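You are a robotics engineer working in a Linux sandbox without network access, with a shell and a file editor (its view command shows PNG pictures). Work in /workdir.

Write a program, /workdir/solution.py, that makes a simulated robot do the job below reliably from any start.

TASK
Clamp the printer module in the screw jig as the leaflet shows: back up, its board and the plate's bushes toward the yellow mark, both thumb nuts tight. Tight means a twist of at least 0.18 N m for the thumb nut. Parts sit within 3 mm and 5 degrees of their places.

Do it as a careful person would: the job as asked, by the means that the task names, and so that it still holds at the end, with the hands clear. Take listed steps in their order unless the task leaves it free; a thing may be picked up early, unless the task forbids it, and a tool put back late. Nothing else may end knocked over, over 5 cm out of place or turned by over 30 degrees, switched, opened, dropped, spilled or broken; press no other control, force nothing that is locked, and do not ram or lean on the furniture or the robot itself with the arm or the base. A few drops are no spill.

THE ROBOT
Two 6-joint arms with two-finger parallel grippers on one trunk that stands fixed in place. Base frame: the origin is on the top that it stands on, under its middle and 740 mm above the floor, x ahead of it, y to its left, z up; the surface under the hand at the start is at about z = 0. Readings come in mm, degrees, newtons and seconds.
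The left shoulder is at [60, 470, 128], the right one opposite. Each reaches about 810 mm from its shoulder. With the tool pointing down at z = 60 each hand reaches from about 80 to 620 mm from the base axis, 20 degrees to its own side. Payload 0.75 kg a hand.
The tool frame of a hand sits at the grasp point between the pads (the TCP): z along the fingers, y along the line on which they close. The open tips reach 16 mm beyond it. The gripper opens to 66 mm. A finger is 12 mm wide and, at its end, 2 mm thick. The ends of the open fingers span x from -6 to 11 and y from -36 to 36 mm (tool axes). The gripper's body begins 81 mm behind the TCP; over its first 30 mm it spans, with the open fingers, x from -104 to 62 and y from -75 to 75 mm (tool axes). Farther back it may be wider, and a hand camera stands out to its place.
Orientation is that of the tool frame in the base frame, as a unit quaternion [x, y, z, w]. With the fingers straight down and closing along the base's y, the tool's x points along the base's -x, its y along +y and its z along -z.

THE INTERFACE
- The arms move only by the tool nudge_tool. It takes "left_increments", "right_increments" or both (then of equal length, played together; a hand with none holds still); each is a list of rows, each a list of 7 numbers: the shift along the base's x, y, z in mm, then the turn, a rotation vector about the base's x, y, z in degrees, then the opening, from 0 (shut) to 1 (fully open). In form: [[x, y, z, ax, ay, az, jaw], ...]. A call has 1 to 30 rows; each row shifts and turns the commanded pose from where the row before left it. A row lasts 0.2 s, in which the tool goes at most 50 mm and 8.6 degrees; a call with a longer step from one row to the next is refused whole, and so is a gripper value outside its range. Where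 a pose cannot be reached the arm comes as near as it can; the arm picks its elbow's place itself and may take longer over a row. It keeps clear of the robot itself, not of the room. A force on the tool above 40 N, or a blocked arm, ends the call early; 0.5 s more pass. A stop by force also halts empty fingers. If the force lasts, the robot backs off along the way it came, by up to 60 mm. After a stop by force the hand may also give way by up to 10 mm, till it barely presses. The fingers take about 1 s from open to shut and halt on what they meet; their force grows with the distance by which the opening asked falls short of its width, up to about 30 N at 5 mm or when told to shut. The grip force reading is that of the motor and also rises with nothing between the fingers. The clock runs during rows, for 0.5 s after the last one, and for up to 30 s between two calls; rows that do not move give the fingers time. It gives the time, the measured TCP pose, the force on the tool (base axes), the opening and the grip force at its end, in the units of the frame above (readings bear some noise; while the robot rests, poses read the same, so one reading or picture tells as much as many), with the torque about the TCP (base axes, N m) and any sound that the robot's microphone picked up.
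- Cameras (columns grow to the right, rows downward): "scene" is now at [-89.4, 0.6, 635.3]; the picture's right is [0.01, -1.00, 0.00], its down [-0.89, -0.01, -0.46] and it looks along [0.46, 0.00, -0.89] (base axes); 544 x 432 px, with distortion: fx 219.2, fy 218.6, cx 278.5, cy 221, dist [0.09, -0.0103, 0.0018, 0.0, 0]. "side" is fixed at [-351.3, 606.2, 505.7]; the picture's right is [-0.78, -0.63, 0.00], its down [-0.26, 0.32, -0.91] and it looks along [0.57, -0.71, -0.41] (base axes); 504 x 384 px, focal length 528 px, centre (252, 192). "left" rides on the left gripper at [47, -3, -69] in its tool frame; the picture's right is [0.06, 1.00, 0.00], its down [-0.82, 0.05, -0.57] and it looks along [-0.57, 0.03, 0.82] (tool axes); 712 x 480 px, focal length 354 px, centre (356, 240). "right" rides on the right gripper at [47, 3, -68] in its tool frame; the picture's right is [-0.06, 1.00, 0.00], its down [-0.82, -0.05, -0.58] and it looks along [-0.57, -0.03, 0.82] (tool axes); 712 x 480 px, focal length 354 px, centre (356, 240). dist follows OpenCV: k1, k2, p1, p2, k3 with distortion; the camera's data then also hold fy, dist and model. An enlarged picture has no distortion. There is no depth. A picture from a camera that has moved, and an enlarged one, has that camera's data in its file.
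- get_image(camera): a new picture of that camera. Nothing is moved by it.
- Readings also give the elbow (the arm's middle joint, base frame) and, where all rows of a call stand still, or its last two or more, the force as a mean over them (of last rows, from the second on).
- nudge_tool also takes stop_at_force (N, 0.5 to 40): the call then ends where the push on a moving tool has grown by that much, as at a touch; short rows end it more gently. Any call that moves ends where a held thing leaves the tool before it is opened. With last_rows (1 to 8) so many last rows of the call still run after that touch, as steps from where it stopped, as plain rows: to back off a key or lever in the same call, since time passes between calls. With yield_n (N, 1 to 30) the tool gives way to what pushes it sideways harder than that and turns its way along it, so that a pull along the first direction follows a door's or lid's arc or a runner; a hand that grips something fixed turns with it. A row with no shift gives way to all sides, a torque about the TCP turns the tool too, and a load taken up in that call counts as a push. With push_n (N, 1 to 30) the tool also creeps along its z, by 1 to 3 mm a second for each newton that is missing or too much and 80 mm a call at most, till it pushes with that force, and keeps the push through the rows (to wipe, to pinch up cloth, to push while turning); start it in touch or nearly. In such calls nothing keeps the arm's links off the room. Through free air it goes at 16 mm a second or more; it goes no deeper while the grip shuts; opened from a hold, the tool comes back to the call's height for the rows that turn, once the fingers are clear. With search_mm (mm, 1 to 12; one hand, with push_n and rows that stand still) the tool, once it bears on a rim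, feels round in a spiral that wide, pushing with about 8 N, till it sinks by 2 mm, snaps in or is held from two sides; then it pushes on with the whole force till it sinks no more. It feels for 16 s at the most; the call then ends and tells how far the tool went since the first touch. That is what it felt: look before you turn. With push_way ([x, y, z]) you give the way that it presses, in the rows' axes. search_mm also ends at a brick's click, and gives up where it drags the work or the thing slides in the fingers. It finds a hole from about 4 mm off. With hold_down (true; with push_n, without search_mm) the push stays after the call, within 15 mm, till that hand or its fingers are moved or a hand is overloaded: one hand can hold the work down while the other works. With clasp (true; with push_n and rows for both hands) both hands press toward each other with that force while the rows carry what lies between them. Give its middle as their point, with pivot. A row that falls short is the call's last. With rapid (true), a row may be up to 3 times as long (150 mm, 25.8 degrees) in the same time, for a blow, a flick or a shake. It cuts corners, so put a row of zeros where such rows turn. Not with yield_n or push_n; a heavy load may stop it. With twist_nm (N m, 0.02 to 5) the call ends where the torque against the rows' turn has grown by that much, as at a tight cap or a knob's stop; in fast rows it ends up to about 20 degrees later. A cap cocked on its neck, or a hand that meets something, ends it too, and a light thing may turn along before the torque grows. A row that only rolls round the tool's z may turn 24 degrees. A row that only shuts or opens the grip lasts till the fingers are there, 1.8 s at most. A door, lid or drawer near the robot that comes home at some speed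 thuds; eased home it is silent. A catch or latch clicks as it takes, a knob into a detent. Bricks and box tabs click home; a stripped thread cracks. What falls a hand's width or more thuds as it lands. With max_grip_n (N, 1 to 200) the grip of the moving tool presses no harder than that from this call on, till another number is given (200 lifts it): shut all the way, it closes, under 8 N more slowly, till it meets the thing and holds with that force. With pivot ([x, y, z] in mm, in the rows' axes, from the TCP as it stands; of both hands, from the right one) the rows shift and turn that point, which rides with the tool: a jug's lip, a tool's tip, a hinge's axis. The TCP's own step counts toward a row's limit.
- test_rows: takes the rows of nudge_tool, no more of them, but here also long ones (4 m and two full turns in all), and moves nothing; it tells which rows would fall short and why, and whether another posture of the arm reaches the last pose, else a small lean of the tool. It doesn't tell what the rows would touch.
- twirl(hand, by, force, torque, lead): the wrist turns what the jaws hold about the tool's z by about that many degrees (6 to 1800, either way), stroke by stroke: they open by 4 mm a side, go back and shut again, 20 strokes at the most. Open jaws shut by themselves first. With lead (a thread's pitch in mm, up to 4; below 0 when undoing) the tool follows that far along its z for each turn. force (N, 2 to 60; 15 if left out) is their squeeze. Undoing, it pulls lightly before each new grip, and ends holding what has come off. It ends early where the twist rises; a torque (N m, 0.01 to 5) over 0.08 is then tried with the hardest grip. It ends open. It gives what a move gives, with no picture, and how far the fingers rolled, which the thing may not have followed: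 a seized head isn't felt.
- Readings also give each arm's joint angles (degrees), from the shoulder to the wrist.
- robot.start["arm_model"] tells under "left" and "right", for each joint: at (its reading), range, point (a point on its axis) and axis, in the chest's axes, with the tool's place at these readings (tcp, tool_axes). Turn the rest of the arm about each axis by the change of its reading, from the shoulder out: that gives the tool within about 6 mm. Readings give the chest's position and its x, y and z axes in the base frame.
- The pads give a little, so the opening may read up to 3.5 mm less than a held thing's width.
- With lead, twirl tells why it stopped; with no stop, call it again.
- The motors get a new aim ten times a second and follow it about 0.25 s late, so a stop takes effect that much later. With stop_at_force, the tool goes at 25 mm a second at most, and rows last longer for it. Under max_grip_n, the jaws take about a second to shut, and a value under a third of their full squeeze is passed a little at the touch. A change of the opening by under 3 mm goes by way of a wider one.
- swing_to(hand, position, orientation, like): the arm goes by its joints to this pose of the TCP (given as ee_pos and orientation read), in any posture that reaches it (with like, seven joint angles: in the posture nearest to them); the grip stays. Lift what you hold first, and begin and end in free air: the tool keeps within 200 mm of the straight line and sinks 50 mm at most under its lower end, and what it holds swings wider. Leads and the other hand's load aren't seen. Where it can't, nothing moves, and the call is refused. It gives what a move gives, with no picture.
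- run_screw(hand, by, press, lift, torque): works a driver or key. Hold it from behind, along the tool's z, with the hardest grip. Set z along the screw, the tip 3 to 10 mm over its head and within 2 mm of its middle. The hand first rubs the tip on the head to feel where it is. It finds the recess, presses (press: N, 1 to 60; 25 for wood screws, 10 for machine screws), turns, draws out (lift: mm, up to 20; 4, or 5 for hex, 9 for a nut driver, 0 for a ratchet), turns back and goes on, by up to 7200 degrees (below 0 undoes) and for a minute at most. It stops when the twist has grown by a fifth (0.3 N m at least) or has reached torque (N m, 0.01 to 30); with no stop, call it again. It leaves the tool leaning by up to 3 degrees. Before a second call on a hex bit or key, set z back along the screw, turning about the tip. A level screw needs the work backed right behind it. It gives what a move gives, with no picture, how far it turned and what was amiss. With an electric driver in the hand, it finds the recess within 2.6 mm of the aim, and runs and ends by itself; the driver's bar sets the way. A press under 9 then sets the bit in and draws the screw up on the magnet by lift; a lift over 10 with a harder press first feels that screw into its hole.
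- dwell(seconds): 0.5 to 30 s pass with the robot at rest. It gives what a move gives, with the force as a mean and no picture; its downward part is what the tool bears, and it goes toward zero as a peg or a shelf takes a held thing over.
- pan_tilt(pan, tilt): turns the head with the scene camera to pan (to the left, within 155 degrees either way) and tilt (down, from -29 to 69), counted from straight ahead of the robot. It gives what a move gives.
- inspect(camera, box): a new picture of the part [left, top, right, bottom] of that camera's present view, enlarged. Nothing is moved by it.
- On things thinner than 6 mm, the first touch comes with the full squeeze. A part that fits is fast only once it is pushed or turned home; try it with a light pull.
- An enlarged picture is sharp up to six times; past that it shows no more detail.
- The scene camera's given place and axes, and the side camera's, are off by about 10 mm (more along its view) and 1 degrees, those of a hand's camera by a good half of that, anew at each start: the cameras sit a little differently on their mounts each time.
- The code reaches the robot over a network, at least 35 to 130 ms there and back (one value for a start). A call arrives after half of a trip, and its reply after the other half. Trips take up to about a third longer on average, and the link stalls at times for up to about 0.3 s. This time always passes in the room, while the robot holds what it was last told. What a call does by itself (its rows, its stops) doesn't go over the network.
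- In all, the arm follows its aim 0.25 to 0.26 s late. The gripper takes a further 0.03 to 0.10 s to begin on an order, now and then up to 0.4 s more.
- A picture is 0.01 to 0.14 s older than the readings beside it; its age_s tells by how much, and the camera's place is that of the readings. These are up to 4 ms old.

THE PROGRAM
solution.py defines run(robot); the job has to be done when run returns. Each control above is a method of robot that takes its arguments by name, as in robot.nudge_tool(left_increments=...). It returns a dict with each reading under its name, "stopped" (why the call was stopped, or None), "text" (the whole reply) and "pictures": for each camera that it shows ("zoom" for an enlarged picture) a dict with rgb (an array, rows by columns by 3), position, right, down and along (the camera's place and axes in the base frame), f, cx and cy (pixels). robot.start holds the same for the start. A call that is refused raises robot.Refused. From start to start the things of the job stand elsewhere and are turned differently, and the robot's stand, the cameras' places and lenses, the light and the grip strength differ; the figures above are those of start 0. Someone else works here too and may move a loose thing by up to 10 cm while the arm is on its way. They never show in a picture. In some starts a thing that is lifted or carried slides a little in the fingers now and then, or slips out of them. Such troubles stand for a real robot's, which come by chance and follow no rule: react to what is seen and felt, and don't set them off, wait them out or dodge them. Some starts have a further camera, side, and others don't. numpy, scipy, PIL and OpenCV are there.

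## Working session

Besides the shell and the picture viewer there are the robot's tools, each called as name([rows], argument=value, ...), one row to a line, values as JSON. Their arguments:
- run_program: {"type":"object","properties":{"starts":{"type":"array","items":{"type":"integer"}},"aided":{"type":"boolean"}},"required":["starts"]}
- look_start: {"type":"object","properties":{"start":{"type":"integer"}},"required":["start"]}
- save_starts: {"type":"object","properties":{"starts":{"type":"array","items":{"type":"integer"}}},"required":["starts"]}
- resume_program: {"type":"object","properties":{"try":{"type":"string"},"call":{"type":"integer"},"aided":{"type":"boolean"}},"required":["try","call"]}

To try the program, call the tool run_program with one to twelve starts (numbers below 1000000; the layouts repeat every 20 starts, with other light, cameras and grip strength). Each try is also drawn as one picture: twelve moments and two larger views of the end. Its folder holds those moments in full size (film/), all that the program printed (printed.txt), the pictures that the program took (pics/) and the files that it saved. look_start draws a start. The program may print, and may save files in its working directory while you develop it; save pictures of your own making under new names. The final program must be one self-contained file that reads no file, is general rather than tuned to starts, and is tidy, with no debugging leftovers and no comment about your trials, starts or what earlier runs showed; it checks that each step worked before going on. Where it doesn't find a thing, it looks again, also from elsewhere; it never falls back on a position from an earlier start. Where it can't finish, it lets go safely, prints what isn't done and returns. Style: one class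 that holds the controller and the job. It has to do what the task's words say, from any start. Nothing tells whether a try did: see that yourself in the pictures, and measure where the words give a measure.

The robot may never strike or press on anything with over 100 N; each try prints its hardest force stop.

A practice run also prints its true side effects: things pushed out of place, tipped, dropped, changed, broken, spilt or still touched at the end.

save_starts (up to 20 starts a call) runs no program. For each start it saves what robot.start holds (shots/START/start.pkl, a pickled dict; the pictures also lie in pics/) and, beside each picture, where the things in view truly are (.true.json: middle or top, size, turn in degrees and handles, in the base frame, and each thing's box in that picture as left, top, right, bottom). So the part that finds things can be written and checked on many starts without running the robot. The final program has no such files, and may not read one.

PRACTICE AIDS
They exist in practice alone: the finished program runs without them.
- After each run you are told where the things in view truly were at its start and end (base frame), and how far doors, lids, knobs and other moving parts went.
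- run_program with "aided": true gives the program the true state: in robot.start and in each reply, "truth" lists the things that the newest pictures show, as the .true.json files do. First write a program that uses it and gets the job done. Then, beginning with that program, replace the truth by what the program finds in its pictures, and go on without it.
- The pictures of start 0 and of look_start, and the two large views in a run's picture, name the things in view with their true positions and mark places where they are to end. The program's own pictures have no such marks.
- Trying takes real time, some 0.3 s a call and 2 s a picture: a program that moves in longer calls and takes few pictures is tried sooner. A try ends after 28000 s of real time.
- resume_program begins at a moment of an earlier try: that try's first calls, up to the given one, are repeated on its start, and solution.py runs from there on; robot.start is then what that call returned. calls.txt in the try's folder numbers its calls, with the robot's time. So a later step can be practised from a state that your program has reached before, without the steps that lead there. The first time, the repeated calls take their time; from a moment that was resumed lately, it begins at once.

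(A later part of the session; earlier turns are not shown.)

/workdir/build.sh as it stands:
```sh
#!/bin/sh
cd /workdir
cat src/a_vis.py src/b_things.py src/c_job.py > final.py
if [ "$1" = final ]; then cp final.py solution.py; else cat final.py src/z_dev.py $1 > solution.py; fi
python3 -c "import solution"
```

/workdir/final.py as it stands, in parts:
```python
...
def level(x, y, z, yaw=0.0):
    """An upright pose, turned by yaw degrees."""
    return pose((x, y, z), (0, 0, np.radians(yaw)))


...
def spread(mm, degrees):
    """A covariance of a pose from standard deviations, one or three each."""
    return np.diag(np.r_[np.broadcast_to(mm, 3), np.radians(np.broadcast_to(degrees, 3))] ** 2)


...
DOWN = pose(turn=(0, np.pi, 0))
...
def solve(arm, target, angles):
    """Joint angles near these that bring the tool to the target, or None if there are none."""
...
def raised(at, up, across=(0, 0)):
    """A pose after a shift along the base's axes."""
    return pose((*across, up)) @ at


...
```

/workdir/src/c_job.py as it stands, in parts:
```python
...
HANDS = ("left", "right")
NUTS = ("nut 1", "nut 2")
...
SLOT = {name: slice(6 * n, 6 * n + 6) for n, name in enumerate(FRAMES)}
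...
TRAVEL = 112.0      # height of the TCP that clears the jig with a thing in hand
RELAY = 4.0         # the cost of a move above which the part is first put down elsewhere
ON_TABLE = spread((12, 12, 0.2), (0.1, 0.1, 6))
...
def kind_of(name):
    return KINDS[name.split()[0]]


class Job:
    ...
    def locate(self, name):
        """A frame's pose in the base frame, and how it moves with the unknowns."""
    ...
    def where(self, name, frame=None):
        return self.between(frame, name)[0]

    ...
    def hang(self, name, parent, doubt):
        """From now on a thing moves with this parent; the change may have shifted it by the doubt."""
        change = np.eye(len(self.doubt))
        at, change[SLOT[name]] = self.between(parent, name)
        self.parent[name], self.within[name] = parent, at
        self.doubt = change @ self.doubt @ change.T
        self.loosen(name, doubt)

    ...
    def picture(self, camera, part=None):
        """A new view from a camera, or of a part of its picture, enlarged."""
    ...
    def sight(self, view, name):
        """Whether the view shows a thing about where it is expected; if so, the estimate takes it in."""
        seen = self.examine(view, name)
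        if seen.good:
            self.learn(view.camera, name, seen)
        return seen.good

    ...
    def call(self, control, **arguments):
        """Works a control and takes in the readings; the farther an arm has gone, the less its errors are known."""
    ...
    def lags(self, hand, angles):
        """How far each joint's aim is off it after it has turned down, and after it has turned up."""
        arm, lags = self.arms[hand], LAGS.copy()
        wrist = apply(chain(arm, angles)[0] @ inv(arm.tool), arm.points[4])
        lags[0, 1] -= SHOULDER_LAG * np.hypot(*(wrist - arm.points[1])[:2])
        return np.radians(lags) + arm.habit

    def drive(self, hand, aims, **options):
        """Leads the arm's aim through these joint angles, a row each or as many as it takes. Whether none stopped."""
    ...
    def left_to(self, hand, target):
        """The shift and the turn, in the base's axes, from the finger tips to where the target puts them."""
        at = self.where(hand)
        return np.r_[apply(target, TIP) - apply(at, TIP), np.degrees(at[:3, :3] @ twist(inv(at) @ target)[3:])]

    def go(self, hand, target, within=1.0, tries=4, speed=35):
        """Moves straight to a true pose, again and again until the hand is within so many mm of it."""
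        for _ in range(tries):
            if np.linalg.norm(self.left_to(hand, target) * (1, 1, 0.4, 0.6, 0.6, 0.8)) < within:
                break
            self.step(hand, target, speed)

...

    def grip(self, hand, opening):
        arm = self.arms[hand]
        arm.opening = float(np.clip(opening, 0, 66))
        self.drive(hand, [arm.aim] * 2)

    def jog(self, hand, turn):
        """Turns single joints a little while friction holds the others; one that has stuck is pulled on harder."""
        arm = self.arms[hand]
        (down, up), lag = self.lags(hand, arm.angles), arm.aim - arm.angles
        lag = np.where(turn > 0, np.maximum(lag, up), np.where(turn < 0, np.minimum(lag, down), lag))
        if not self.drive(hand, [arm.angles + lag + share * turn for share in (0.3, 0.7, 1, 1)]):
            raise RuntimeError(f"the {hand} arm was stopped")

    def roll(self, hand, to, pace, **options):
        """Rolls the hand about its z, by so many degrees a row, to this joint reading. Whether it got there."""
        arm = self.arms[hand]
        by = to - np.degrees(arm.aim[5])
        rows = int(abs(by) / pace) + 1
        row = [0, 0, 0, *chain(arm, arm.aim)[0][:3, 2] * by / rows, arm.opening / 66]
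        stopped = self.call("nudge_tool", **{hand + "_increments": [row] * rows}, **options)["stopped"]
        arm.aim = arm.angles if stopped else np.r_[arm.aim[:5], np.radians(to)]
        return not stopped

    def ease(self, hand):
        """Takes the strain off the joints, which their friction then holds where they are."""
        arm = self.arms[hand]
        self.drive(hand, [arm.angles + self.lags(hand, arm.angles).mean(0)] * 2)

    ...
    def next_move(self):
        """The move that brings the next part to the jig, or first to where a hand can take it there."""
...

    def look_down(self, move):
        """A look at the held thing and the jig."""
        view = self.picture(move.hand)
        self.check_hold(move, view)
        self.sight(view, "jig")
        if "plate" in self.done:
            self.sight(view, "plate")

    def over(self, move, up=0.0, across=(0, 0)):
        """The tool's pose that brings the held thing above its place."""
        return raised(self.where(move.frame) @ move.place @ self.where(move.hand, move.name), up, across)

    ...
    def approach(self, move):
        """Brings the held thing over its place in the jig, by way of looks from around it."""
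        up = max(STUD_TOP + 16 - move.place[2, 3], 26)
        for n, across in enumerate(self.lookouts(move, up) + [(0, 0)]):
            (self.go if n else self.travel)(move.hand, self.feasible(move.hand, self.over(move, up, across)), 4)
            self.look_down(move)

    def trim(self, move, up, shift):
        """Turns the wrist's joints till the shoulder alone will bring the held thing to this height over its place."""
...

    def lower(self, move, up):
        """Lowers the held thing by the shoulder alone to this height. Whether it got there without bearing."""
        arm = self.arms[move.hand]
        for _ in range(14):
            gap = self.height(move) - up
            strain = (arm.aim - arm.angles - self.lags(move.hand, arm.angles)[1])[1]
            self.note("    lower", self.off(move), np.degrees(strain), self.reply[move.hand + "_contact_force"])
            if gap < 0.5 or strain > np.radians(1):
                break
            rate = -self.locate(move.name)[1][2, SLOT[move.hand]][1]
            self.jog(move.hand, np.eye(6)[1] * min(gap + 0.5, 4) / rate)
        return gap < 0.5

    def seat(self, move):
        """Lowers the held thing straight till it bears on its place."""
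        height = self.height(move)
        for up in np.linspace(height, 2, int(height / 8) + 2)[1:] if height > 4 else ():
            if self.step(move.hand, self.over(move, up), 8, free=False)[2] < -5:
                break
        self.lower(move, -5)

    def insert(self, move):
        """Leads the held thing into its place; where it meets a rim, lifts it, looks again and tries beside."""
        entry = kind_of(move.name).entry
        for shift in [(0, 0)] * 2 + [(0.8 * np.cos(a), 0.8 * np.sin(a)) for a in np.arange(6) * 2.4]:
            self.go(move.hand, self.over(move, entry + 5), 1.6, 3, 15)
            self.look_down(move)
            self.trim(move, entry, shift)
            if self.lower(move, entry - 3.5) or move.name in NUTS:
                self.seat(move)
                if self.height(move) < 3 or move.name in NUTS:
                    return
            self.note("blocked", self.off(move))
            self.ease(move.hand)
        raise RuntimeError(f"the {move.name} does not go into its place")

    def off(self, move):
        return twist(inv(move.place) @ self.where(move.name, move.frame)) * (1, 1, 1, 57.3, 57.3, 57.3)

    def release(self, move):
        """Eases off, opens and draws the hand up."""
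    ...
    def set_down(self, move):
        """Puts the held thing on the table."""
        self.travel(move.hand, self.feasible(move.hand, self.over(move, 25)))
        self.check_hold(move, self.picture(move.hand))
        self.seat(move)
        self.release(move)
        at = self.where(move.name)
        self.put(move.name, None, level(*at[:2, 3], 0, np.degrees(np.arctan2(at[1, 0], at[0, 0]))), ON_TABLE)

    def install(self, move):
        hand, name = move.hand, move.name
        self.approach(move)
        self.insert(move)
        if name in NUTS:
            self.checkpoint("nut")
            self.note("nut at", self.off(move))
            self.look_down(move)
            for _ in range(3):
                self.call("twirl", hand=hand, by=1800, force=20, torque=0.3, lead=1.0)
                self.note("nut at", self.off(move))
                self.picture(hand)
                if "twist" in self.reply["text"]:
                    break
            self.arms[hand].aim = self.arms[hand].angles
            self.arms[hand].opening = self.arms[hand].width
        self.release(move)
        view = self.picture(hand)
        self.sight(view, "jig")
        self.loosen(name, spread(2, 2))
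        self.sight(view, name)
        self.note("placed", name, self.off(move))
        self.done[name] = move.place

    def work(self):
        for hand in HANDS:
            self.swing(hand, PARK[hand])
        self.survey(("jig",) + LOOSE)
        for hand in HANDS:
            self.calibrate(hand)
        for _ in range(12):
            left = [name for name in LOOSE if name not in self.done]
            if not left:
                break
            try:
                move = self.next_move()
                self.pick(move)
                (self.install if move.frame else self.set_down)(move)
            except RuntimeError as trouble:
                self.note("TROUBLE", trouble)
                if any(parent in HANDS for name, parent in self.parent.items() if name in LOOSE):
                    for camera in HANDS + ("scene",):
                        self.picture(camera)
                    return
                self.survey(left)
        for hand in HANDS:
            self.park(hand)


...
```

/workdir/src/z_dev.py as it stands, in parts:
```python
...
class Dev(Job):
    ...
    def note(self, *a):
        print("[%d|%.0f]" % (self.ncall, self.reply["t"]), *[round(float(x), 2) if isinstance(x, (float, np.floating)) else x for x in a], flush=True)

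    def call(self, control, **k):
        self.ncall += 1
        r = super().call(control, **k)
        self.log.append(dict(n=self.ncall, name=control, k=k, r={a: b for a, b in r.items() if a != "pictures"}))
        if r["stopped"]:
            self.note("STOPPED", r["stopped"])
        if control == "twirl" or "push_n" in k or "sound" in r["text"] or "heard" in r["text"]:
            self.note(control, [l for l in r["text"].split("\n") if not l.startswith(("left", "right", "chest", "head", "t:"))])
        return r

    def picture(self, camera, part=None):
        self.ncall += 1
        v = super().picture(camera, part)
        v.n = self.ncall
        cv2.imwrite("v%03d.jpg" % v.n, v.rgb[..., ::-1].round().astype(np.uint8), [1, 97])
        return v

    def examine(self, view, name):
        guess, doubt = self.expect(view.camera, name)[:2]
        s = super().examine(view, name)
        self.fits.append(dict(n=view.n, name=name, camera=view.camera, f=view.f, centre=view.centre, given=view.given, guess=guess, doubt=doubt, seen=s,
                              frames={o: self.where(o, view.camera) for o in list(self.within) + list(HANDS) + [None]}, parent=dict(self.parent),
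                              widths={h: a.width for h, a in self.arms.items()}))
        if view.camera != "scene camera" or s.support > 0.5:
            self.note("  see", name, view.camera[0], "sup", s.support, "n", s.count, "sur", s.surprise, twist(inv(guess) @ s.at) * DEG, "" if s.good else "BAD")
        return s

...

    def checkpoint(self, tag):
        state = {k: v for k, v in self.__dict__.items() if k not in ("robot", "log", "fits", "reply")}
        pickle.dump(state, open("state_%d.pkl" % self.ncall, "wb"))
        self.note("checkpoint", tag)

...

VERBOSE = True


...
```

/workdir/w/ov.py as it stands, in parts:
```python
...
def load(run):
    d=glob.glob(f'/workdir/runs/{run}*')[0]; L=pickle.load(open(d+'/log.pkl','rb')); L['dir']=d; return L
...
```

```bash
cd /workdir; grep -v "  see\|^left_\|^right_\|^chest" runs/011_start0/printed.txt | cut -c1-260
```

```text
[155|204] start tcp [58.06 -0.34 86.  ] tilt [ 0.57 -0.35] q7 60.6 lag [ 0.07 -0.53 -0.06  0.19 -0.24  0.09] F [1.2, 2.2, 3.5] T [-0.23, 0.08, 0.03] w 26.3 30.1
       [('guide pla', [272.0, 10.0, 60.0], -90.0, 0), ('thumb nut', [264.0, -49.0, 77.0], -47.0, 1)]
       tcp [57.89 -0.35 86.02] tilt [ 0.53 -0.37] nut [58.27  0.01 65.09] in hand [-0.49 -0.19 20.93]
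[157|204]     trim [-0.52 -0.23 -6.19 -0.62  0.59 -0.  ] [ 0.13 -0.24 -0.  ]
[158|207]     trim [-0.42  0.37 -5.01 -0.47  0.63 -0.  ] [ 0.   -0.31 -0.  ]
[159|209]     trim [ 0.54 -1.06 -4.75 -0.8   0.3  -0.  ] [0.   0.14 0.  ]
[160|210]     trim [ 0.35  0.26 -4.08 -0.49  0.38 -0.  ] [-0.13 -0.15  0.  ]
[161|211]     trim [ 0.55  0.12 -3.89 -0.55  0.28 -0.  ] [-0.15 -0.    0.  ]
[162|213]     trim [-0.19 -1.51 -3.17 -0.94  0.52 -0.  ] [ 0.25  0.19 -0.  ]
[163|214]     trim [-0.72 -0.09 -3.08 -0.56  0.7  -0.  ] [ 0.17 -0.19 -0.  ]
[164|216]     trim [ 1.28 -0.89 -2.8  -0.76  0.15 -0.  ] [-0.17  0.27  0.  ]
[165|217]     lower [ 0.   -0.11  9.35  0.59 -0.45  0.6 ] -0.35 [0.0, -1.3, -0.2]
[166|218]     lower [ 0.95 -1.57  6.83 -0.06 -0.86  0.62] 0.11 [0.8, 1.9, 3.5]
[167|220]     lower [ 0.81 -1.82  5.74 -0.06 -0.87  0.49] 0.56 [-1.7, -4.3, 6.2]
[168|221]     lower [ 0.77 -1.73  5.85 -0.22 -0.91  0.62] 0.83 [-3.9, -10.4, 8.2]
[169|223]     lower [ 0.72 -1.67  5.82 -0.13 -0.97  0.5 ] 1.26 [-3.0, -7.6, 11.4]
[169|223] bearing tcp [58.85 -1.66 79.02] tilt [ 1.24 -0.84] q7 60.9 lag [ 0.02  0.91 -0.3  -0.06 -0.04 -0.2 ] F [-3.0, -7.6, 11.4] T [-0.05, 0.14, -0.04] w 26.3 30.4
       [('guide pla', [272.0, 10.0, 60.0], -90.0, 0), ('thumb nut', [263.0, -50.0, 70.0], -47.0, 2)]
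       tcp [58.81 -1.53 78.95] tilt [ 1.24 -0.83] nut [59.38 -1.04 61.37] in hand [-0.74 -0.19 17.58]
[171|226] stroke 0 tcp [56.11 -2.15 78.62] tilt [ 1.05 -0.93] q7 149.5 lag [-0.14  0.59  0.16 -0.23 -0.    0.53] F [-0.8, 0.9, 11.1] T [-0.14, 0.24, 0.03] w 26.3 29.7
       [('guide pla', [272.0, 10.0, 60.0], -90.0, 0), ('thumb nut', [262.0, -47.0, 70.0], -135.0, 2)]
       tcp [56.42 -2.36 78.35] tilt [ 1.   -1.01] nut [57.41 -2.84 61.19] in hand [-0.68 -0.2  17.18]
[173|227] eased tcp [56.3  -2.44 78.38] tilt [ 0.93 -1.09] q7 149.6 lag [ 0.06 -1.44 -0.57 -0.11  0.16 -0.09] F [2.7, 2.6, -1.1] T [-0.19, 0.1, -0.01] w 26.3 30.3
[174|228] grip right 40 -> 40.3 0.1
[174|228] open tcp [55.97 -1.33 78.41] tilt [ 0.92 -0.77] q7 149.5 lag [ 0.04 -1.49 -0.48  0.19  0.27 -0.04] F [0.9, 1.5, -2.1] T [0.12, 0.03, 0.01] w 40.3 0.1
[175|232] back tcp [56.16 -2.46 78.92] tilt [ 0.88 -0.85] q7 -149.1 lag [-0.05 -1.35 -0.62  0.14  0.26 -0.86] F [-0.4, -0.8, -2.0] T [-0.03, -0.03, 0.02] w 40.3 0.1
       [('guide pla', [272.0, 10.0, 60.0], -90.0, 0), ('thumb nut', [262.0, -47.0, 70.0], -135.0, 4)]
       tcp [56.35 -2.1  79.06] tilt [ 0.8  -0.86] nut [57.3  -2.97 61.21] in hand [-0.87  0.3  17.88]
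       left [ 2.36 -1.39  2.21  0.82 -0.85 -0.  ]
[177|234]     step r 3.5 left [ 0.14 -0.82 -0.8  -0.11  0.23 -0.92] lag [-0.22 -2.47  0.01  0.07 -0.12 -0.11] F [6.0, 13.9, -1.7]
[179|236] grip right 0 -> 26.3 29.7
[179|236] shut tcp [57.19  0.96 82.28] tilt [-0.28  0.43] q7 -149.8 lag [ 0.1  -1.36 -0.6   0.13  0.37 -0.1 ] F [0.3, -1.2, -0.9] T [0.25, -0.16, 0.05] w 26.3 29.7
[180|241] stroke 1 tcp [56.69  0.58 81.69] tilt [-0.23  0.44] q7 149.4 lag [ 0.03 -1.46 -0.55  0.12  0.38  0.57] F [3.9, 7.4, -0.5] T [-0.36, 0.12, 0.04] w 26.3 30.1
       [('guide pla', [272.0, 10.0, 60.0], -90.0, 0), ('thumb nut', [265.0, -48.0, 68.0], -74.0, 0)]
       tcp [56.69  0.21 81.94] tilt [-0.24  0.46] nut [58.25  0.28 59.67] in hand [-1.65 -0.16 22.26]
[182|243] eased tcp [56.69  0.33 81.96] tilt [-0.4   0.46] q7 149.5 lag [ 0.07 -1.35 -0.68 -0.04  0.34 -0.02] F [-1.3, -3.7, 0.1] T [0.2, 0.17, 0.04] w 26.3 29.9
[183|245] grip right 40 -> 40.2 0.0
[183|245] open tcp [56.51  0.42 82.23] tilt [-0.32  0.54] q7 149.5 lag [ 0.02 -1.39 -0.55  0.07  0.21 -0.09] F [-1.9, -4.9, -2.2] T [0.24, -0.01, 0.04] w 40.2 0.0
[184|248] back tcp [56.13  0.33 82.42] tilt [-0.42  0.61] q7 -148.9 lag [-0.04 -1.37 -0.56  0.14  0.32 -1.1 ] F [0.4, 2.1, -0.9] T [0.04, -0.06, 0.04] w 40.2 0.1
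       [('guide pla', [272.0, 10.0, 60.0], -90.0, 0), ('thumb nut', [265.0, -48.0, 68.0], -74.0, 0)]
       tcp [56.14  0.55 82.27] tilt [-0.51  0.62] nut [57.98  0.24 59.6 ] in hand [-1.51  1.48 22.64]
       left [-0.69 -2.02 -2.71 -0.52  0.62 -0.  ]
[186|250]     step r 3.4 left [ 0.55  0.68  0.02  0.24  0.02 -0.26] lag [-0.19 -0.33 -0.05  0.24  0.26 -0.04] F [0.4, 1.9, 2.3]
[188|253] grip right 0 -> 26.4 30.2
[188|253] shut tcp [58.25 -0.85 79.57] tilt [0.21 0.12] q7 -149.3 lag [-0.07 -1.42 -0.57  0.14  0.2   0.02] F [-0.9, -5.2, -0.8] T [0.31, -0.01, 0.07] w 26.4 30.2
[189|258] stroke 2 tcp [58.81  0.35 79.2 ] tilt [ 0.33 -0.  ] q7 149.5 lag [ 0.13 -1.54 -0.44  0.02  0.03  0.54] F [1.1, 2.5, 0.8] T [0.06, -0.04, 0.13] w 26.4 29.9
       [('guide pla', [272.0, 10.0, 60.0], -90.0, 0), ('thumb nut', [265.0, -48.0, 67.0], -13.0, 0)]
       tcp [58.84  0.42 79.11] tilt [0.33 0.04] nut [57.66  0.47 59.25] in hand [ 1.29  0.07 19.85]
[191|260] eased tcp [58.88  0.42 79.07] tilt [0.34 0.2 ] q7 149.6 lag [-0.04 -1.38 -0.64  0.2   0.22 -0.09] F [2.0, 3.2, -0.4] T [-0.25, 0.12, 0.06] w 26.4 29.9
[192|261] grip right 40 -> 40.4 0.1
[192|261] open tcp [58.22 -0.06 79.35] tilt [ 0.26 -0.04] q7 149.6 lag [-0.02 -1.46 -0.45 -0.07  0.07 -0.14] F [1.3, 1.8, -0.7] T [-0.24, 0.04, -0.01] w 40.4 0.1
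[193|264] back tcp [58.27  0.13 79.79] tilt [0.23 0.15] q7 -148.7 lag [-0.09 -1.38 -0.49  0.16  0.15 -1.28] F [0.8, 0.2, -0.8] T [-0.14, -0.01, 0.02] w 40.4 0.1
       [('guide pla', [272.0, 10.0, 60.0], -90.0, 0), ('thumb nut', [265.0, -48.0, 67.0], -13.0, 0)]
       tcp [58.47  0.09 79.61] tilt [0.2  0.08] nut [57.69  0.65 59.23] in hand [ 0.88 -0.48 20.38]
       left [-0.12  0.53 -0.38  0.19  0.08 -0.  ]
[196|267] grip right 0 -> 26.4 29.3
[196|267] shut tcp [57.9 -0.3 79.9] tilt [0.19 0.17] q7 -148.2 lag [-0.09 -1.45 -0.47  0.13  0.1  -0.47] F [-1.8, -2.6, -0.2] T [0.22, -0.15, 0.01] w 26.4 29.3
[197|273] stroke 3 tcp [58.16  0.41 79.44] tilt [0.22 0.05] q7 149.5 lag [ 0.06 -1.53 -0.42 -0.02  0.05  0.47] F [1.6, 2.9, 0.1] T [-0.34, 0.09, 0.04] w 26.0 29.3
       [('guide pla', [272.0, 10.0, 60.0], -90.0, 0), ('thumb nut', [265.0, -48.0, 67.0], 47.0, 0)]
       tcp [58.24  0.4  79.4 ] tilt [0.21 0.09] nut [57.37  0.26 58.68] in hand [ 0.95 -0.14 20.72]
[199|275] eased tcp [58.24  0.31 79.42] tilt [0.06 0.08] q7 149.8 lag [ 0.04 -1.34 -0.7  -0.03  0.3  -0.26] F [2.9, 4.7, 0.4] T [-0.4, 0.24, 0.03] w 26.0 29.7
[200|276] grip right 40 -> 40.0 0.1
[200|276] open tcp [57.6  -0.25 79.59] tilt [-0.1  -0.09] q7 149.9 lag [ 0.03 -1.34 -0.65 -0.25  0.33 -0.36] F [1.4, 1.9, -0.8] T [-0.24, 0.0, -0.01] w 40.0 0.1
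[201|279] back tcp [57.87  0.5  80.58] tilt [0.03 0.22] q7 -149.2 lag [-0.03 -1.3  -0.53  0.14  0.18 -0.77] F [1.3, 3.0, 0.3] T [-0.25, 0.04, -0.01] w 40.0 0.1
       [('guide pla', [272.0, 10.0, 60.0], -90.0, 0), ('thumb nut', [265.0, -48.0, 67.0], 47.0, 0)]
       tcp [57.88  0.62 80.75] tilt [-0.05  0.17] nut [57.55  0.51 58.36] in hand [ 0.   -0.36 22.39]
       left [-0.67 -0.15 -2.41 -0.05  0.17 -0.  ]
[204|282] grip right 0 -> 26.4 29.6
[204|282] shut tcp [57.04  1.45 81.  ] tilt [-0.13  0.49] q7 -148.9 lag [-0.05 -1.49 -0.41  0.31  0.24 -0.26] F [3.4, 4.6, -0.5] T [-0.03, 0.2, -0.02] w 26.4 29.6
[205|288] stroke 4 tcp [56.68  0.5  80.32] tilt [-0.36  0.2 ] q7 149.4 lag [ 0.   -1.45 -0.61 -0.12  0.48  0.59] F [3.7, 5.3, 0.0] T [-0.34, 0.19, 0.02] w 26.4 30.5
       [('guide pla', [272.0, 10.0, 60.0], -90.0, 0), ('thumb nut', [265.0, -48.0, 66.0], 109.0, 0)]
       tcp [56.72  0.29 80.38] tilt [-0.33  0.24] nut [57.69  0.21 57.63] in hand [-1.09 -0.21 22.74]
[207|289] eased tcp [56.71  0.28 80.38] tilt [-0.24  0.16] q7 149.5 lag [ 0.03 -1.51 -0.42  0.01 -0.05 -0.1 ] F [1.2, 2.0, -0.3] T [-0.33, -0.11, 0.01] w 26.4 29.8
[208|291] grip right 40 -> 40.3 0.1
[208|291] open tcp [56.29 -0.49 80.64] tilt [-0.48  0.07] q7 149.5 lag [ 0.   -1.38 -0.58 -0.18  0.16 -0.08] F [1.7, 2.4, -0.5] T [-0.22, 0.05, -0.01] w 40.3 0.1
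[209|294] back tcp [55.3   1.15 80.75] tilt [-0.7   0.61] q7 -148.8 lag [-0.05 -1.41 -0.52  0.28  0.56 -1.16] F [4.1, 8.7, 0.7] T [-0.07, 0.01, 0.0] w 40.3 0.0
       [('guide pla', [272.0, 10.0, 60.0], -90.0, 0), ('thumb nut', [265.0, -48.0, 66.0], 109.0, 0)]
       tcp [55.27  1.24 80.77] tilt [-0.77  0.57] nut [57.62  0.37 57.53] in hand [-2.29  1.75 23.2 ]
       left [-1.35 -2.97 -3.29 -0.78  0.56 -0.  ]
[211|296]     step r 4.6 left [ 0.56 -0.03  0.16 -0.04  0.07 -0.1 ] lag [-0.2  -0.27 -0.18  0.19  0.54 -0.15] F [0.7, 1.8, 3.0]
[213|298] grip right 0 -> 26.4 30.0
[213|298] shut tcp [57.93  0.12 77.29] tilt [0.02 0.31] q7 -148.8 lag [-0.02 -1.46 -0.52  0.31  0.19 -0.2 ] F [-0.6, -1.9, -0.3] T [0.08, 0.03, 0.03] w 26.4 30.0
[214|304] stroke 5 tcp [58.06  0.66 76.79] tilt [-0.07  0.06] q7 149.5 lag [ 0.18 -1.52 -0.51 -0.02  0.21  0.49] F [3.7, 3.6, 0.3] T [-0.22, 0.3, 0.03] w 26.3 30.5
       [('guide pla', [272.0, 10.0, 60.0], -90.0, 0), ('thumb nut', [265.0, -48.0, 65.0], 168.0, 0)]
       tcp [57.89  0.34 76.7 ] tilt [-0.05  0.09] nut [57.65  0.04 57.  ] in hand [ 0.23 -0.32 19.7 ]
[216|306] eased tcp [57.81  0.35 76.69] tilt [-0.13  0.17] q7 149.7 lag [-0.01 -1.37 -0.65  0.09  0.28 -0.17] F [-1.1, -2.6, 0.0] T [0.1, 0.08, 0.03] w 26.3 30.4
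[217|307] grip right 40 -> 40.4 0.1
[217|307] open tcp [57.45 -0.44 76.87] tilt [-0.2  -0.08] q7 149.8 lag [-0.   -1.38 -0.59 -0.18  0.19 -0.24] F [1.4, 2.1, -1.2] T [-0.26, 0.02, -0.02] w 40.4 0.1
[218|310] back tcp [56.55  1.38 77.98] tilt [-0.34  0.37] q7 -148.9 lag [-0.02 -1.42 -0.31  0.24  0.27 -1.13] F [2.6, 4.9, 0.5] T [0.03, 0.07, -0.02] w 40.4 0.0
       [('guide pla', [272.0, 10.0, 60.0], -90.0, 0), ('thumb nut', [265.0, -48.0, 65.0], 168.0, 0)]
       tcp [56.65  1.6  77.86] tilt [-0.38  0.36] nut [57.8   0.43 56.72] in hand [-1.77  0.46 21.12]
       left [-1.67 -1.48 -1.16 -0.38  0.36 -0.  ]
[220|312]     step r 2.5 left [ 0.69  1.73  2.21  0.17  0.07 -0.8 ] lag [-0.06 -1.29 -0.71  0.3   0.86 -0.42] F [3.8, 7.4, 0.4]
[221|313]     step r 2.9 left [-0.19 -0.09 -0.62 -0.08  0.19  0.36] lag [-0.11 -0.22 -1.14  0.31  0.63 -0.25] F [-4.1, -10.6, -1.3]
[223|316] grip right 0 -> 26.6 30.3
[223|316] shut tcp [57.42  0.62 77.33] tilt [-0.07  0.64] q7 -148.0 lag [-0.13 -1.42 -0.6   0.51  0.39 -0.48] F [3.7, 4.7, -0.2] T [-0.25, 0.16, -0.02] w 26.6 30.3
[224|321] stroke 6 tcp [57.23  0.18 76.97] tilt [-0.25  0.24] q7 149.5 lag [ 0.01 -1.43 -0.65 -0.01  0.44  0.51] F [3.4, 6.1, 0.2] T [-0.29, 0.11, 0.02] w 26.5 30.6
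       [('guide pla', [272.0, 10.0, 60.0], -90.0, 0), ('thumb nut', [265.0, -48.0, 64.0], -131.0, 0)]
       tcp [57.25  0.24 77.09] tilt [-0.26  0.28] nut [57.84  0.33 56.08] in hand [-0.69 -0.03 21.01]
[226|323] eased tcp [57.25  0.26 77.11] tilt [-0.41  0.28] q7 149.6 lag [ 0.05 -1.33 -0.74 -0.    0.39 -0.16] F [0.6, 2.7, 0.2] T [-0.26, -0.13, 0.01] w 26.5 30.3
[227|324] grip right 40 -> 40.2 0.1
[227|324] open tcp [56.8  -0.22 77.09] tilt [-0.49  0.03] q7 149.7 lag [ 0.08 -1.39 -0.64 -0.27  0.32 -0.2 ] F [0.8, 2.1, -0.7] T [-0.27, 0.04, -0.06] w 40.2 0.1
[228|328] back tcp [55.31  0.58 79.26] tilt [-0.57  0.6 ] q7 -149.3 lag [-0.13 -1.38 -0.23  0.28  0.21 -0.66] F [2.7, 6.0, 1.6] T [-0.16, 0.13, -0.02] w 40.2 0.1
       [('guide pla', [272.0, 10.0, 60.0], -90.0, 0), ('thumb nut', [265.0, -48.0, 64.0], -131.0, 0)]
       tcp [55.4   0.51 79.3 ] tilt [-0.62  0.53] nut [58.01  0.49 55.8 ] in hand [-1.67  2.34 23.47]
       left [-0.61 -2.79 -3.55 -0.63  0.52 -0.  ]
[230|329]     step r 4.6 left [ 0.49 -0.06 -0.8   0.11  0.03 -0.01] lag [-0.22 -0.3   0.03  0.26  0.33 -0.26] F [0.2, 0.0, 2.1]
[232|332] grip right 0 -> 26.2 29.7
[232|332] shut tcp [57.75  0.22 76.25] tilt [0.05 0.25] q7 -149.4 lag [ 0.   -1.43 -0.64  0.26  0.39 -0.13] F [-1.9, -3.5, -1.4] T [0.21, -0.18, 0.04] w 26.2 29.7
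[233|337] stroke 7 tcp [57.77  0.45 75.97] tilt [ 0.  -0.1] q7 149.2 lag [ 0.19 -1.52 -0.54 -0.14  0.27  0.77] F [4.2, 9.3, 3.1] T [-0.31, 0.35, 0.01] w 26.2 29.5
       [('guide pla', [272.0, 10.0, 60.0], -90.0, 0), ('thumb nut', [265.0, -48.0, 63.0], -71.0, 0)]
       tcp [57.96  0.44 75.8 ] tilt [ 0.08 -0.07] nut [57.94  0.55 55.09] in hand [ 0.04  0.14 20.71]
[235|339] eased tcp [57.98  0.43 75.77] tilt [0.15 0.01] q7 149.2 lag [-0.04 -1.44 -0.56  0.19  0.13 -0.05] F [1.2, 2.9, -0.3] T [-0.4, -0.07, -0.02] w 26.2 30.4
[236|340] grip right 40 -> 40.2 0.1
[236|340] open tcp [57.5  -0.24 75.97] tilt [-0.01 -0.31] q7 149.1 lag [ 0.02 -1.45 -0.5  -0.19  0.09  0.12] F [-0.7, 0.2, -1.4] T [-0.21, 0.03, -0.02] w 40.2 0.1
[237|343] back tcp [56.74  0.8  75.36] tilt [-0.23  0.3 ] q7 -149.2 lag [-0.12 -1.4  -0.7   0.33  0.71 -0.78] F [4.3, 10.1, 0.4] T [-0.27, 0.02, -0.02] w 40.2 0.2
       [('guide pla', [272.0, 10.0, 60.0], -90.0, 0), ('thumb nut', [265.0, -48.0, 63.0], -71.0, 0)]
       tcp [56.59  0.71 75.55] tilt [-0.33  0.28] nut [58.07  0.57 54.81] in hand [-1.02  1.25 20.73]
       left [-0.76 -1.52 -0.76 -0.33  0.27 -0.  ]
[240|346] grip right 0 -> 26.5 30.0
[240|346] shut tcp [56.67  1.9  75.56] tilt [-0.3   0.64] q7 -149.0 lag [ 0.   -1.42 -0.59  0.43  0.31 -0.29] F [2.7, 3.2, 0.1] T [-0.21, 0.06, 0.0] w 26.5 30.0
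[241|350] STOPPED stopped in row 13 (right hand): the torque grew by the amount asked; the commanded pose is now the measured one
[241|350] stroke 8 tcp [59.59 -0.68 75.36] tilt [ 0.63 -0.12] q7 -3.7 lag [0. 0. 0. 0. 0. 0.] F [-1.0, -3.4, -0.6] T [0.1, 0.05, -0.21] w 26.6 30.0
       [('guide pla', [272.0, 10.0, 60.0], -90.0, 0), ('thumb nut', [265.0, -48.0, 63.0], 145.0, 0)]
       tcp [59.6  -0.44 75.08] tilt [ 0.69 -0.14] nut [57.72  0.23 54.5 ] in hand [-2.23  0.25 20.55]
t: 349.8
right joints allow a turn about the tool's z of: [180.0, -170.0]
head pan, tilt: [-0.1, 60.0]
stopped in row 13 (right hand): the torque grew by the amount asked; the commanded pose is now the measured one
[243|352] dwell tcp [59.6  -0.44 75.08] tilt [ 0.68 -0.12] q7 -4.0 lag [-0.    0.01 -0.02  0.01  0.02  0.31] F [-0.4, -1.1, 0.8] T [0.15, 0.14, -0.1] w 26.5 29.6
[245|354] more tcp [59.6  -0.44 75.08] tilt [ 0.68 -0.12] q7 -4.0 lag [-0.    0.01 -0.02  0.01  0.02  1.31] F [0.7, 2.7, 4.3] T [-0.28, 0.01, 0.12] w 26.5 30.2
       [('guide pla', [272.0, 10.0, 60.0], -90.0, 0), ('thumb nut', [265.0, -48.0, 63.0], 145.0, 0)]
       tcp [59.57 -0.44 75.1 ] tilt [ 0.7  -0.13] nut [57.68  0.25 54.52] in hand [-2.26  0.22 20.56]
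[248|356] more tcp [59.57 -0.44 75.11] tilt [ 0.71 -0.15] q7 -3.7 lag [-0. -0.  0. -0.  0.  2.] F [0.4, 1.0, -0.2] T [-0.2, -0.08, 0.28] w 26.5 29.9
[250|358] more tcp [59.52 -0.55 75.05] tilt [0.73 0.06] q7 -2.3 lag [-0.1   0.04 -0.08  0.2   0.11  1.59] F [2.2, 2.3, 1.9] T [-0.19, 0.4, 0.18] w 26.5 29.5
[252|360] more tcp [59.49 -0.56 75.07] tilt [ 0.82 -0.07] q7 -1.5 lag [-0.07 -0.05  0.07  0.12 -0.09  1.83] F [-0.2, -0.8, -0.8] T [0.04, 0.06, 0.32] w 26.5 30.3
       [('guide pla', [272.0, 10.0, 60.0], -90.0, 0), ('thumb nut', [265.0, -48.0, 63.0], 143.0, 0)]
       tcp [59.43 -0.54 75.13] tilt [ 0.81 -0.05] nut [57.56  0.25 54.51] in hand [-2.28  0.26 20.59]
[255|363] more tcp [59.53 -0.53 75.15] tilt [ 0.68 -0.04] q7 -0.7 lag [-0.04  0.05 -0.08  0.07  0.09  1.97] F [-0.7, -1.2, -0.5] T [-0.06, -0.1, 0.27] w 26.5 30.0
[257|365] more tcp [59.52 -0.63 75.15] tilt [ 0.71 -0.07] q7 0.1 lag [-0.05  0.03 -0.06  0.06  0.04  2.21] F [-0.5, -2.3, 0.6] T [0.09, 0.03, 0.32] w 26.5 30.2
[259|366] more tcp [59.47 -0.64 75.09] tilt [0.74 0.14] q7 1.4 lag [-0.13  0.06 -0.12  0.27  0.14  1.91] F [0.5, -0.4, 0.2] T [-0.1, -0.01, 0.29] w 26.6 30.0
       [('guide pla', [272.0, 10.0, 60.0], -90.0, 0), ('thumb nut', [265.0, -48.0, 63.0], 142.0, 0)]
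       tcp [59.45 -0.71 75.04] tilt [0.76 0.13] nut [57.54  0.22 54.44] in hand [-2.34  0.32 20.58]
[262|369] more tcp [59.54 -0.82 75.04] tilt [0.8  0.09] q7 2.3 lag [-0.14  0.06 -0.12  0.25  0.1   1.99] F [-0.6, -1.9, -0.5] T [-0.05, -0.08, 0.3] w 26.6 30.0
[264|371] more tcp [59.57 -0.94 75.1 ] tilt [0.9  0.19] q7 3.9 lag [-0.2   0.05 -0.08  0.39  0.03  1.39] F [2.1, 1.1, 0.7] T [-0.14, 0.11, 0.22] w 26.6 29.7
[266|373] more tcp [59.56 -0.94 75.1 ] tilt [0.92 0.17] q7 4.6 lag [-0.2   0.02 -0.05  0.38 -0.02  1.73] F [-0.4, -1.5, 0.1] T [-0.06, -0.05, 0.32] w 26.6 29.8
       [('guide pla', [272.0, 10.0, 60.0], -90.0, 0), ('thumb nut', [265.0, -48.0, 63.0], 140.0, 0)]
       tcp [59.5  -0.9  75.11] tilt [0.92 0.17] nut [57.51  0.29 54.49] in hand [-2.56  0.32 20.59]
[269|376] grip right 48 -> 48.1 0.1
[269|376] open tcp [59.25 -0.5  77.87] tilt [0.64 0.43] q7 4.0 lag [-0.01 -1.08 -0.59  0.19  0.21  0.48] F [1.5, 2.4, -3.2] T [-0.12, 0.12, -0.05] w 48.1 0.1
       [('guide pla', [272.0, 10.0, 60.0], -90.0, 0), ('thumb nut', [265.0, -48.0, 63.0], 140.0, 0)]
       tcp [59.08 -0.61 78.01] tilt [0.61 0.44] nut [56.96  0.65 57.42] in hand [-2.56  0.32 20.58]
[271|378] up tcp [ 54.86   0.18 135.15] tilt [0.63 0.26] q7 2.7 lag [ -0.09   0.69   7.78   0.01 -10.01   1.8 ] F [-0.9, -0.3, -6.7] T [0.19, -0.2, 0.03] w 46.0 0.0
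       [('guide pla', [272.0, 10.0, 60.0], -90.0, 0), ('thumb nut', [265.0, -48.0, 63.0], 140.0, 0)]
       tcp [ 55.47   0.38 135.17] tilt [0.72 0.22] nut [ 53.37   1.51 114.55] in hand [-2.56  0.32 20.59]
[272|378] left offsets [-1.55 -0.62  1.1   2.41  3.06 -1.14] mount [ 1.26  3.13 11.33  0.18  0.69 -0.03]
[272|378] right offsets [-1.09 -1.07  1.04  5.16 -1.02  2.34] mount [ 0.97 -3.74  0.76 -0.02  0.15  0.35]
```

```bash
cd /workdir; python3 - <<'EOF'
s = open("src/c_job.py").read()

old = s[s.index("    def jog(self, hand, turn):"):s.index("    def roll(self, hand, to")]
new = '''    def jog(self, hand, turn):
        """Turns single joints a little while friction holds the others; one that has stuck is pulled on harder."""
        arm = self.arms[hand]
        (down, up), lag = self.lags(hand, arm.angles), arm.aim - arm.angles
        lag = np.where(turn > 0, np.maximum(lag, up), np.where(turn < 0, np.minimum(lag, down), (down + up) / 2))
        if not self.drive(hand, [arm.angles + lag + share * turn for share in (0.3, 0.7, 1, 1)]):
            raise RuntimeError(f"the {hand} arm was stopped")

'''
s = s.replace(old, new)

old = s[s.index("    def lower(self, move, up):"):s.index("    def seat(self, move):")]
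new = '''    def dip(self, move, by):
        """Lowers the held thing a little by the shoulder alone, or lifts it."""
        self.jog(move.hand, np.eye(6)[1] * by / -self.locate(move.name)[1][2, SLOT[move.hand]][1])

    def lower(self, move, up, push=1.0):
        """Lowers the held thing to this height. Whether it got there before the shoulder's aim led by push degrees."""
        arm = self.arms[move.hand]
        for _ in range(14):
            gap = self.height(move) - up
            strain = (arm.aim - arm.angles - self.lags(move.hand, arm.angles)[1])[1]
            self.note("    lower", self.off(move), np.degrees(strain), self.reply[move.hand + "_contact_force"])
            if gap < 0.5 or strain > np.radians(push):
                break
            self.dip(move, min(gap + 0.5, 4))
        return gap < 0.5

'''
s = s.replace(old, new)

old = s[s.index("    def insert(self, move):"):s.index("    def off(self, move):")]
new = '''    def slide_in(self, move):
        """Lowers the held thing past the rim and on to its place. Whether it got there."""
        if not self.lower(move, kind_of(move.name).entry - 3.5):
            return False
        self.seat(move)
        return self.height(move) < 3

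    def catch_thread(self, move):
        """Sets the held nut on its stud and turns it. Whether it then holds against a light pull."""
        self.lower(move, kind_of(move.name).entry - 3.5, push=0.3)
        self.look_down(move)
        self.note("  bearing", self.off(move))
        self.roll(move.hand, STROKE, 12, twist_nm=TWIST)
        height = self.height(move)
        self.note("  rolled", self.off(move))
        self.dip(move, -7)
        self.note("  pulled", self.off(move), self.reply[move.hand + "_contact_force"])
        return self.height(move) < height + 2.5

    def insert(self, move):
        """Leads the held thing into its place; where it meets a rim, lifts it, looks again and tries beside."""
        entry = kind_of(move.name).entry
        for shift in [(0, 0)] * 3 + [(0.8 * np.cos(a), 0.8 * np.sin(a)) for a in np.arange(6) * 2.4]:
            self.go(move.hand, self.over(move, entry + 5), 1.6, 3, 15)
            self.look_down(move)
            self.trim(move, entry, shift)
            if (self.catch_thread if move.name in NUTS else self.slide_in)(move):
                return
            self.note("blocked", self.off(move))
            self.ease(move.hand)
        raise RuntimeError(f"the {move.name} does not go into its place")

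    def tighten(self, move):
        """Runs a nut that is on its thread down, stroke by stroke, till it is tight."""
        hand, name = move.hand, move.name
        for _ in range(14):
            self.ease(hand)
            self.hang(name, "jig", spread(0.5, 0.5))
            self.grip(hand, 41)
            self.roll(hand, -STROKE, 20)
            view = self.picture(hand)
            for other in ("jig", "plate", name):
                self.sight(view, other)
            at = self.where(hand, "jig")
            target = level(*move.place[:2, 3], move.place[2, 3] + max(self.height(move), 0),
                           np.degrees(np.arctan2(-at[1, 0], -at[0, 0]))) @ raised(DOWN, 20)
            self.note("  regrip", self.off(move), self.left_to(hand, self.where("jig") @ target))
            self.go(hand, self.where("jig") @ target, 2, 3, 10)
            self.ease(hand)
            self.grip(hand, 0)
            if abs(self.arms[hand].width - kind_of(name).width) > 4:
                break
            self.hang(name, hand, spread(0.5, 0.5))
            if not self.roll(hand, STROKE, 12, twist_nm=TWIST):
                self.probe(move)
                return
        raise RuntimeError(f"the {name} does not come tight")

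'''
s = s.replace(old, new)

old = s[s.index("    def install(self, move):"):s.index("        self.release(move)\n        view = self.picture(hand)")]
new = '''    def install(self, move):
        hand, name = move.hand, move.name
        if name in NUTS:
            roll = np.degrees(solve(self.arms[hand], self.over(move), self.arms[hand].rest)[5])
            move.place = move.place @ level(0, 0, 0, roll + 100)
        self.approach(move)
        self.insert(move)
        if name in NUTS:
            self.tighten(move)
'''
s = s.replace(old, new)
s = s.replace('''RELAY = 4.0 ''', '''STROKE = 150.0      # how far the hand rolls to either side when it turns a nut, in degrees
TWIST = 0.25        # the rise of torque, in N m, at which a stroke ends
RELAY = 4.0 ''')
s = s.replace('''            try:
                move = self.next_move()''', '''            try:
                self.checkpoint(left[0])
                move = self.next_move()''')
open("src/c_job.py", "w").write(s)

s = open("src/z_dev.py").read()
s = s.replace('''    def checkpoint(self, tag):
        state = {k: v for k, v in self.__dict__.items() if k not in ("robot", "log", "fits", "reply")}
''', '''    def true(self, what=""):
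        return [(t["name"].split()[-1], t["centre"], t["yaw"], t["tilt"]) for t in self.truth or () if t["name"].split()[-1] in what.split()]

    def probe(self, move):
        hand = move.hand; arm = self.arms[hand]
        for n in range(12):
            self.roll(hand, min(170, np.degrees(arm.aim[5]) + 6), 3); T = []
            for _ in range(3):
                self.call("dwell", seconds=0.5); T.append(self.reply[hand + "_torque"][2])
            self.picture(hand)
            self.note("  probe q7", np.degrees(arm.angles[5]), "lag", np.degrees(arm.aim - arm.angles)[5], T, [t for t in self.true("nut") if t[1][2] > 40])

    def checkpoint(self, tag):
        state = {k: v for k, v in self.__dict__.items() if k not in ("robot", "log", "fits", "reply", "masks", "overview")}
''')
s = s.replace('''        v = super().picture(camera, part)
''', '''        get = self.robot.get_image if part is None else self.robot.inspect
        def spy(**k):
            r = get(**k)
            self.truth = r.get("truth", self.truth)
            return r
        robot, self.robot = self.robot, SimpleNamespace(get_image=spy, inspect=spy)
        try:
            v = super().picture(camera, part)
        finally:
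            self.robot = robot
        v.truth = self.truth
''')
s = s.replace('''        if view.camera != "scene camera" or s.support > 0.5:
''', '''        self.fits[-1]["truth"] = view.truth
        if view.camera != "scene camera" or s.support > 0.5:
''')
s = s.replace('''    def grip(self, hand, opening):''', '''    def look_down(self, move):
        super().look_down(move)
        self.note("  true", self.true(move.name.split()[0]), "est", self.where(move.name)[:3, 3], "off", self.off(move))

    def grip(self, hand, opening):''')
s = s.replace('''        if control == "twirl" or "push_n" in k or "sound" in r["text"] or "heard" in r["text"]:''', '''        if any(key not in KNOWN and not key.startswith(HANDS) for key in r):''')
s = s.replace('''VERBOSE = True''', '''VERBOSE = True
KNOWN = ("t", "chest position", "chest axes", "head pan, tilt", "stopped", "text", "pictures", "truth")''')
open("src/z_dev.py", "w").write(s)
EOF
python3 - <<'EOF'
import pickle
L = pickle.load(open("/workdir/runs/011_start0/log.pkl","rb"))["log"]
print(set(k for e in L for k in e["r"]))
EOF
./build.sh
```

```text
{'right_finger_force', 'left_orientation', 'chest axes', 'truth', 'right_contact_force', 'right_mean force', 'stopped', "right joints allow a turn about the tool's z of", 'left_elbow', 'left_contact_force', 't', 'chest position', 'text', 'left_ee_pos', 'right_ee_pos', 'head pan, tilt', 'stopped in row 13 (right hand)', 'left_mean force', 'right_joint angles', 'right_torque', 'right_orientation', 'right_grip_width', 'left_joint angles', 'left_torque', 'left_finger_force', 'right_elbow', 'left_grip_width'}
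```

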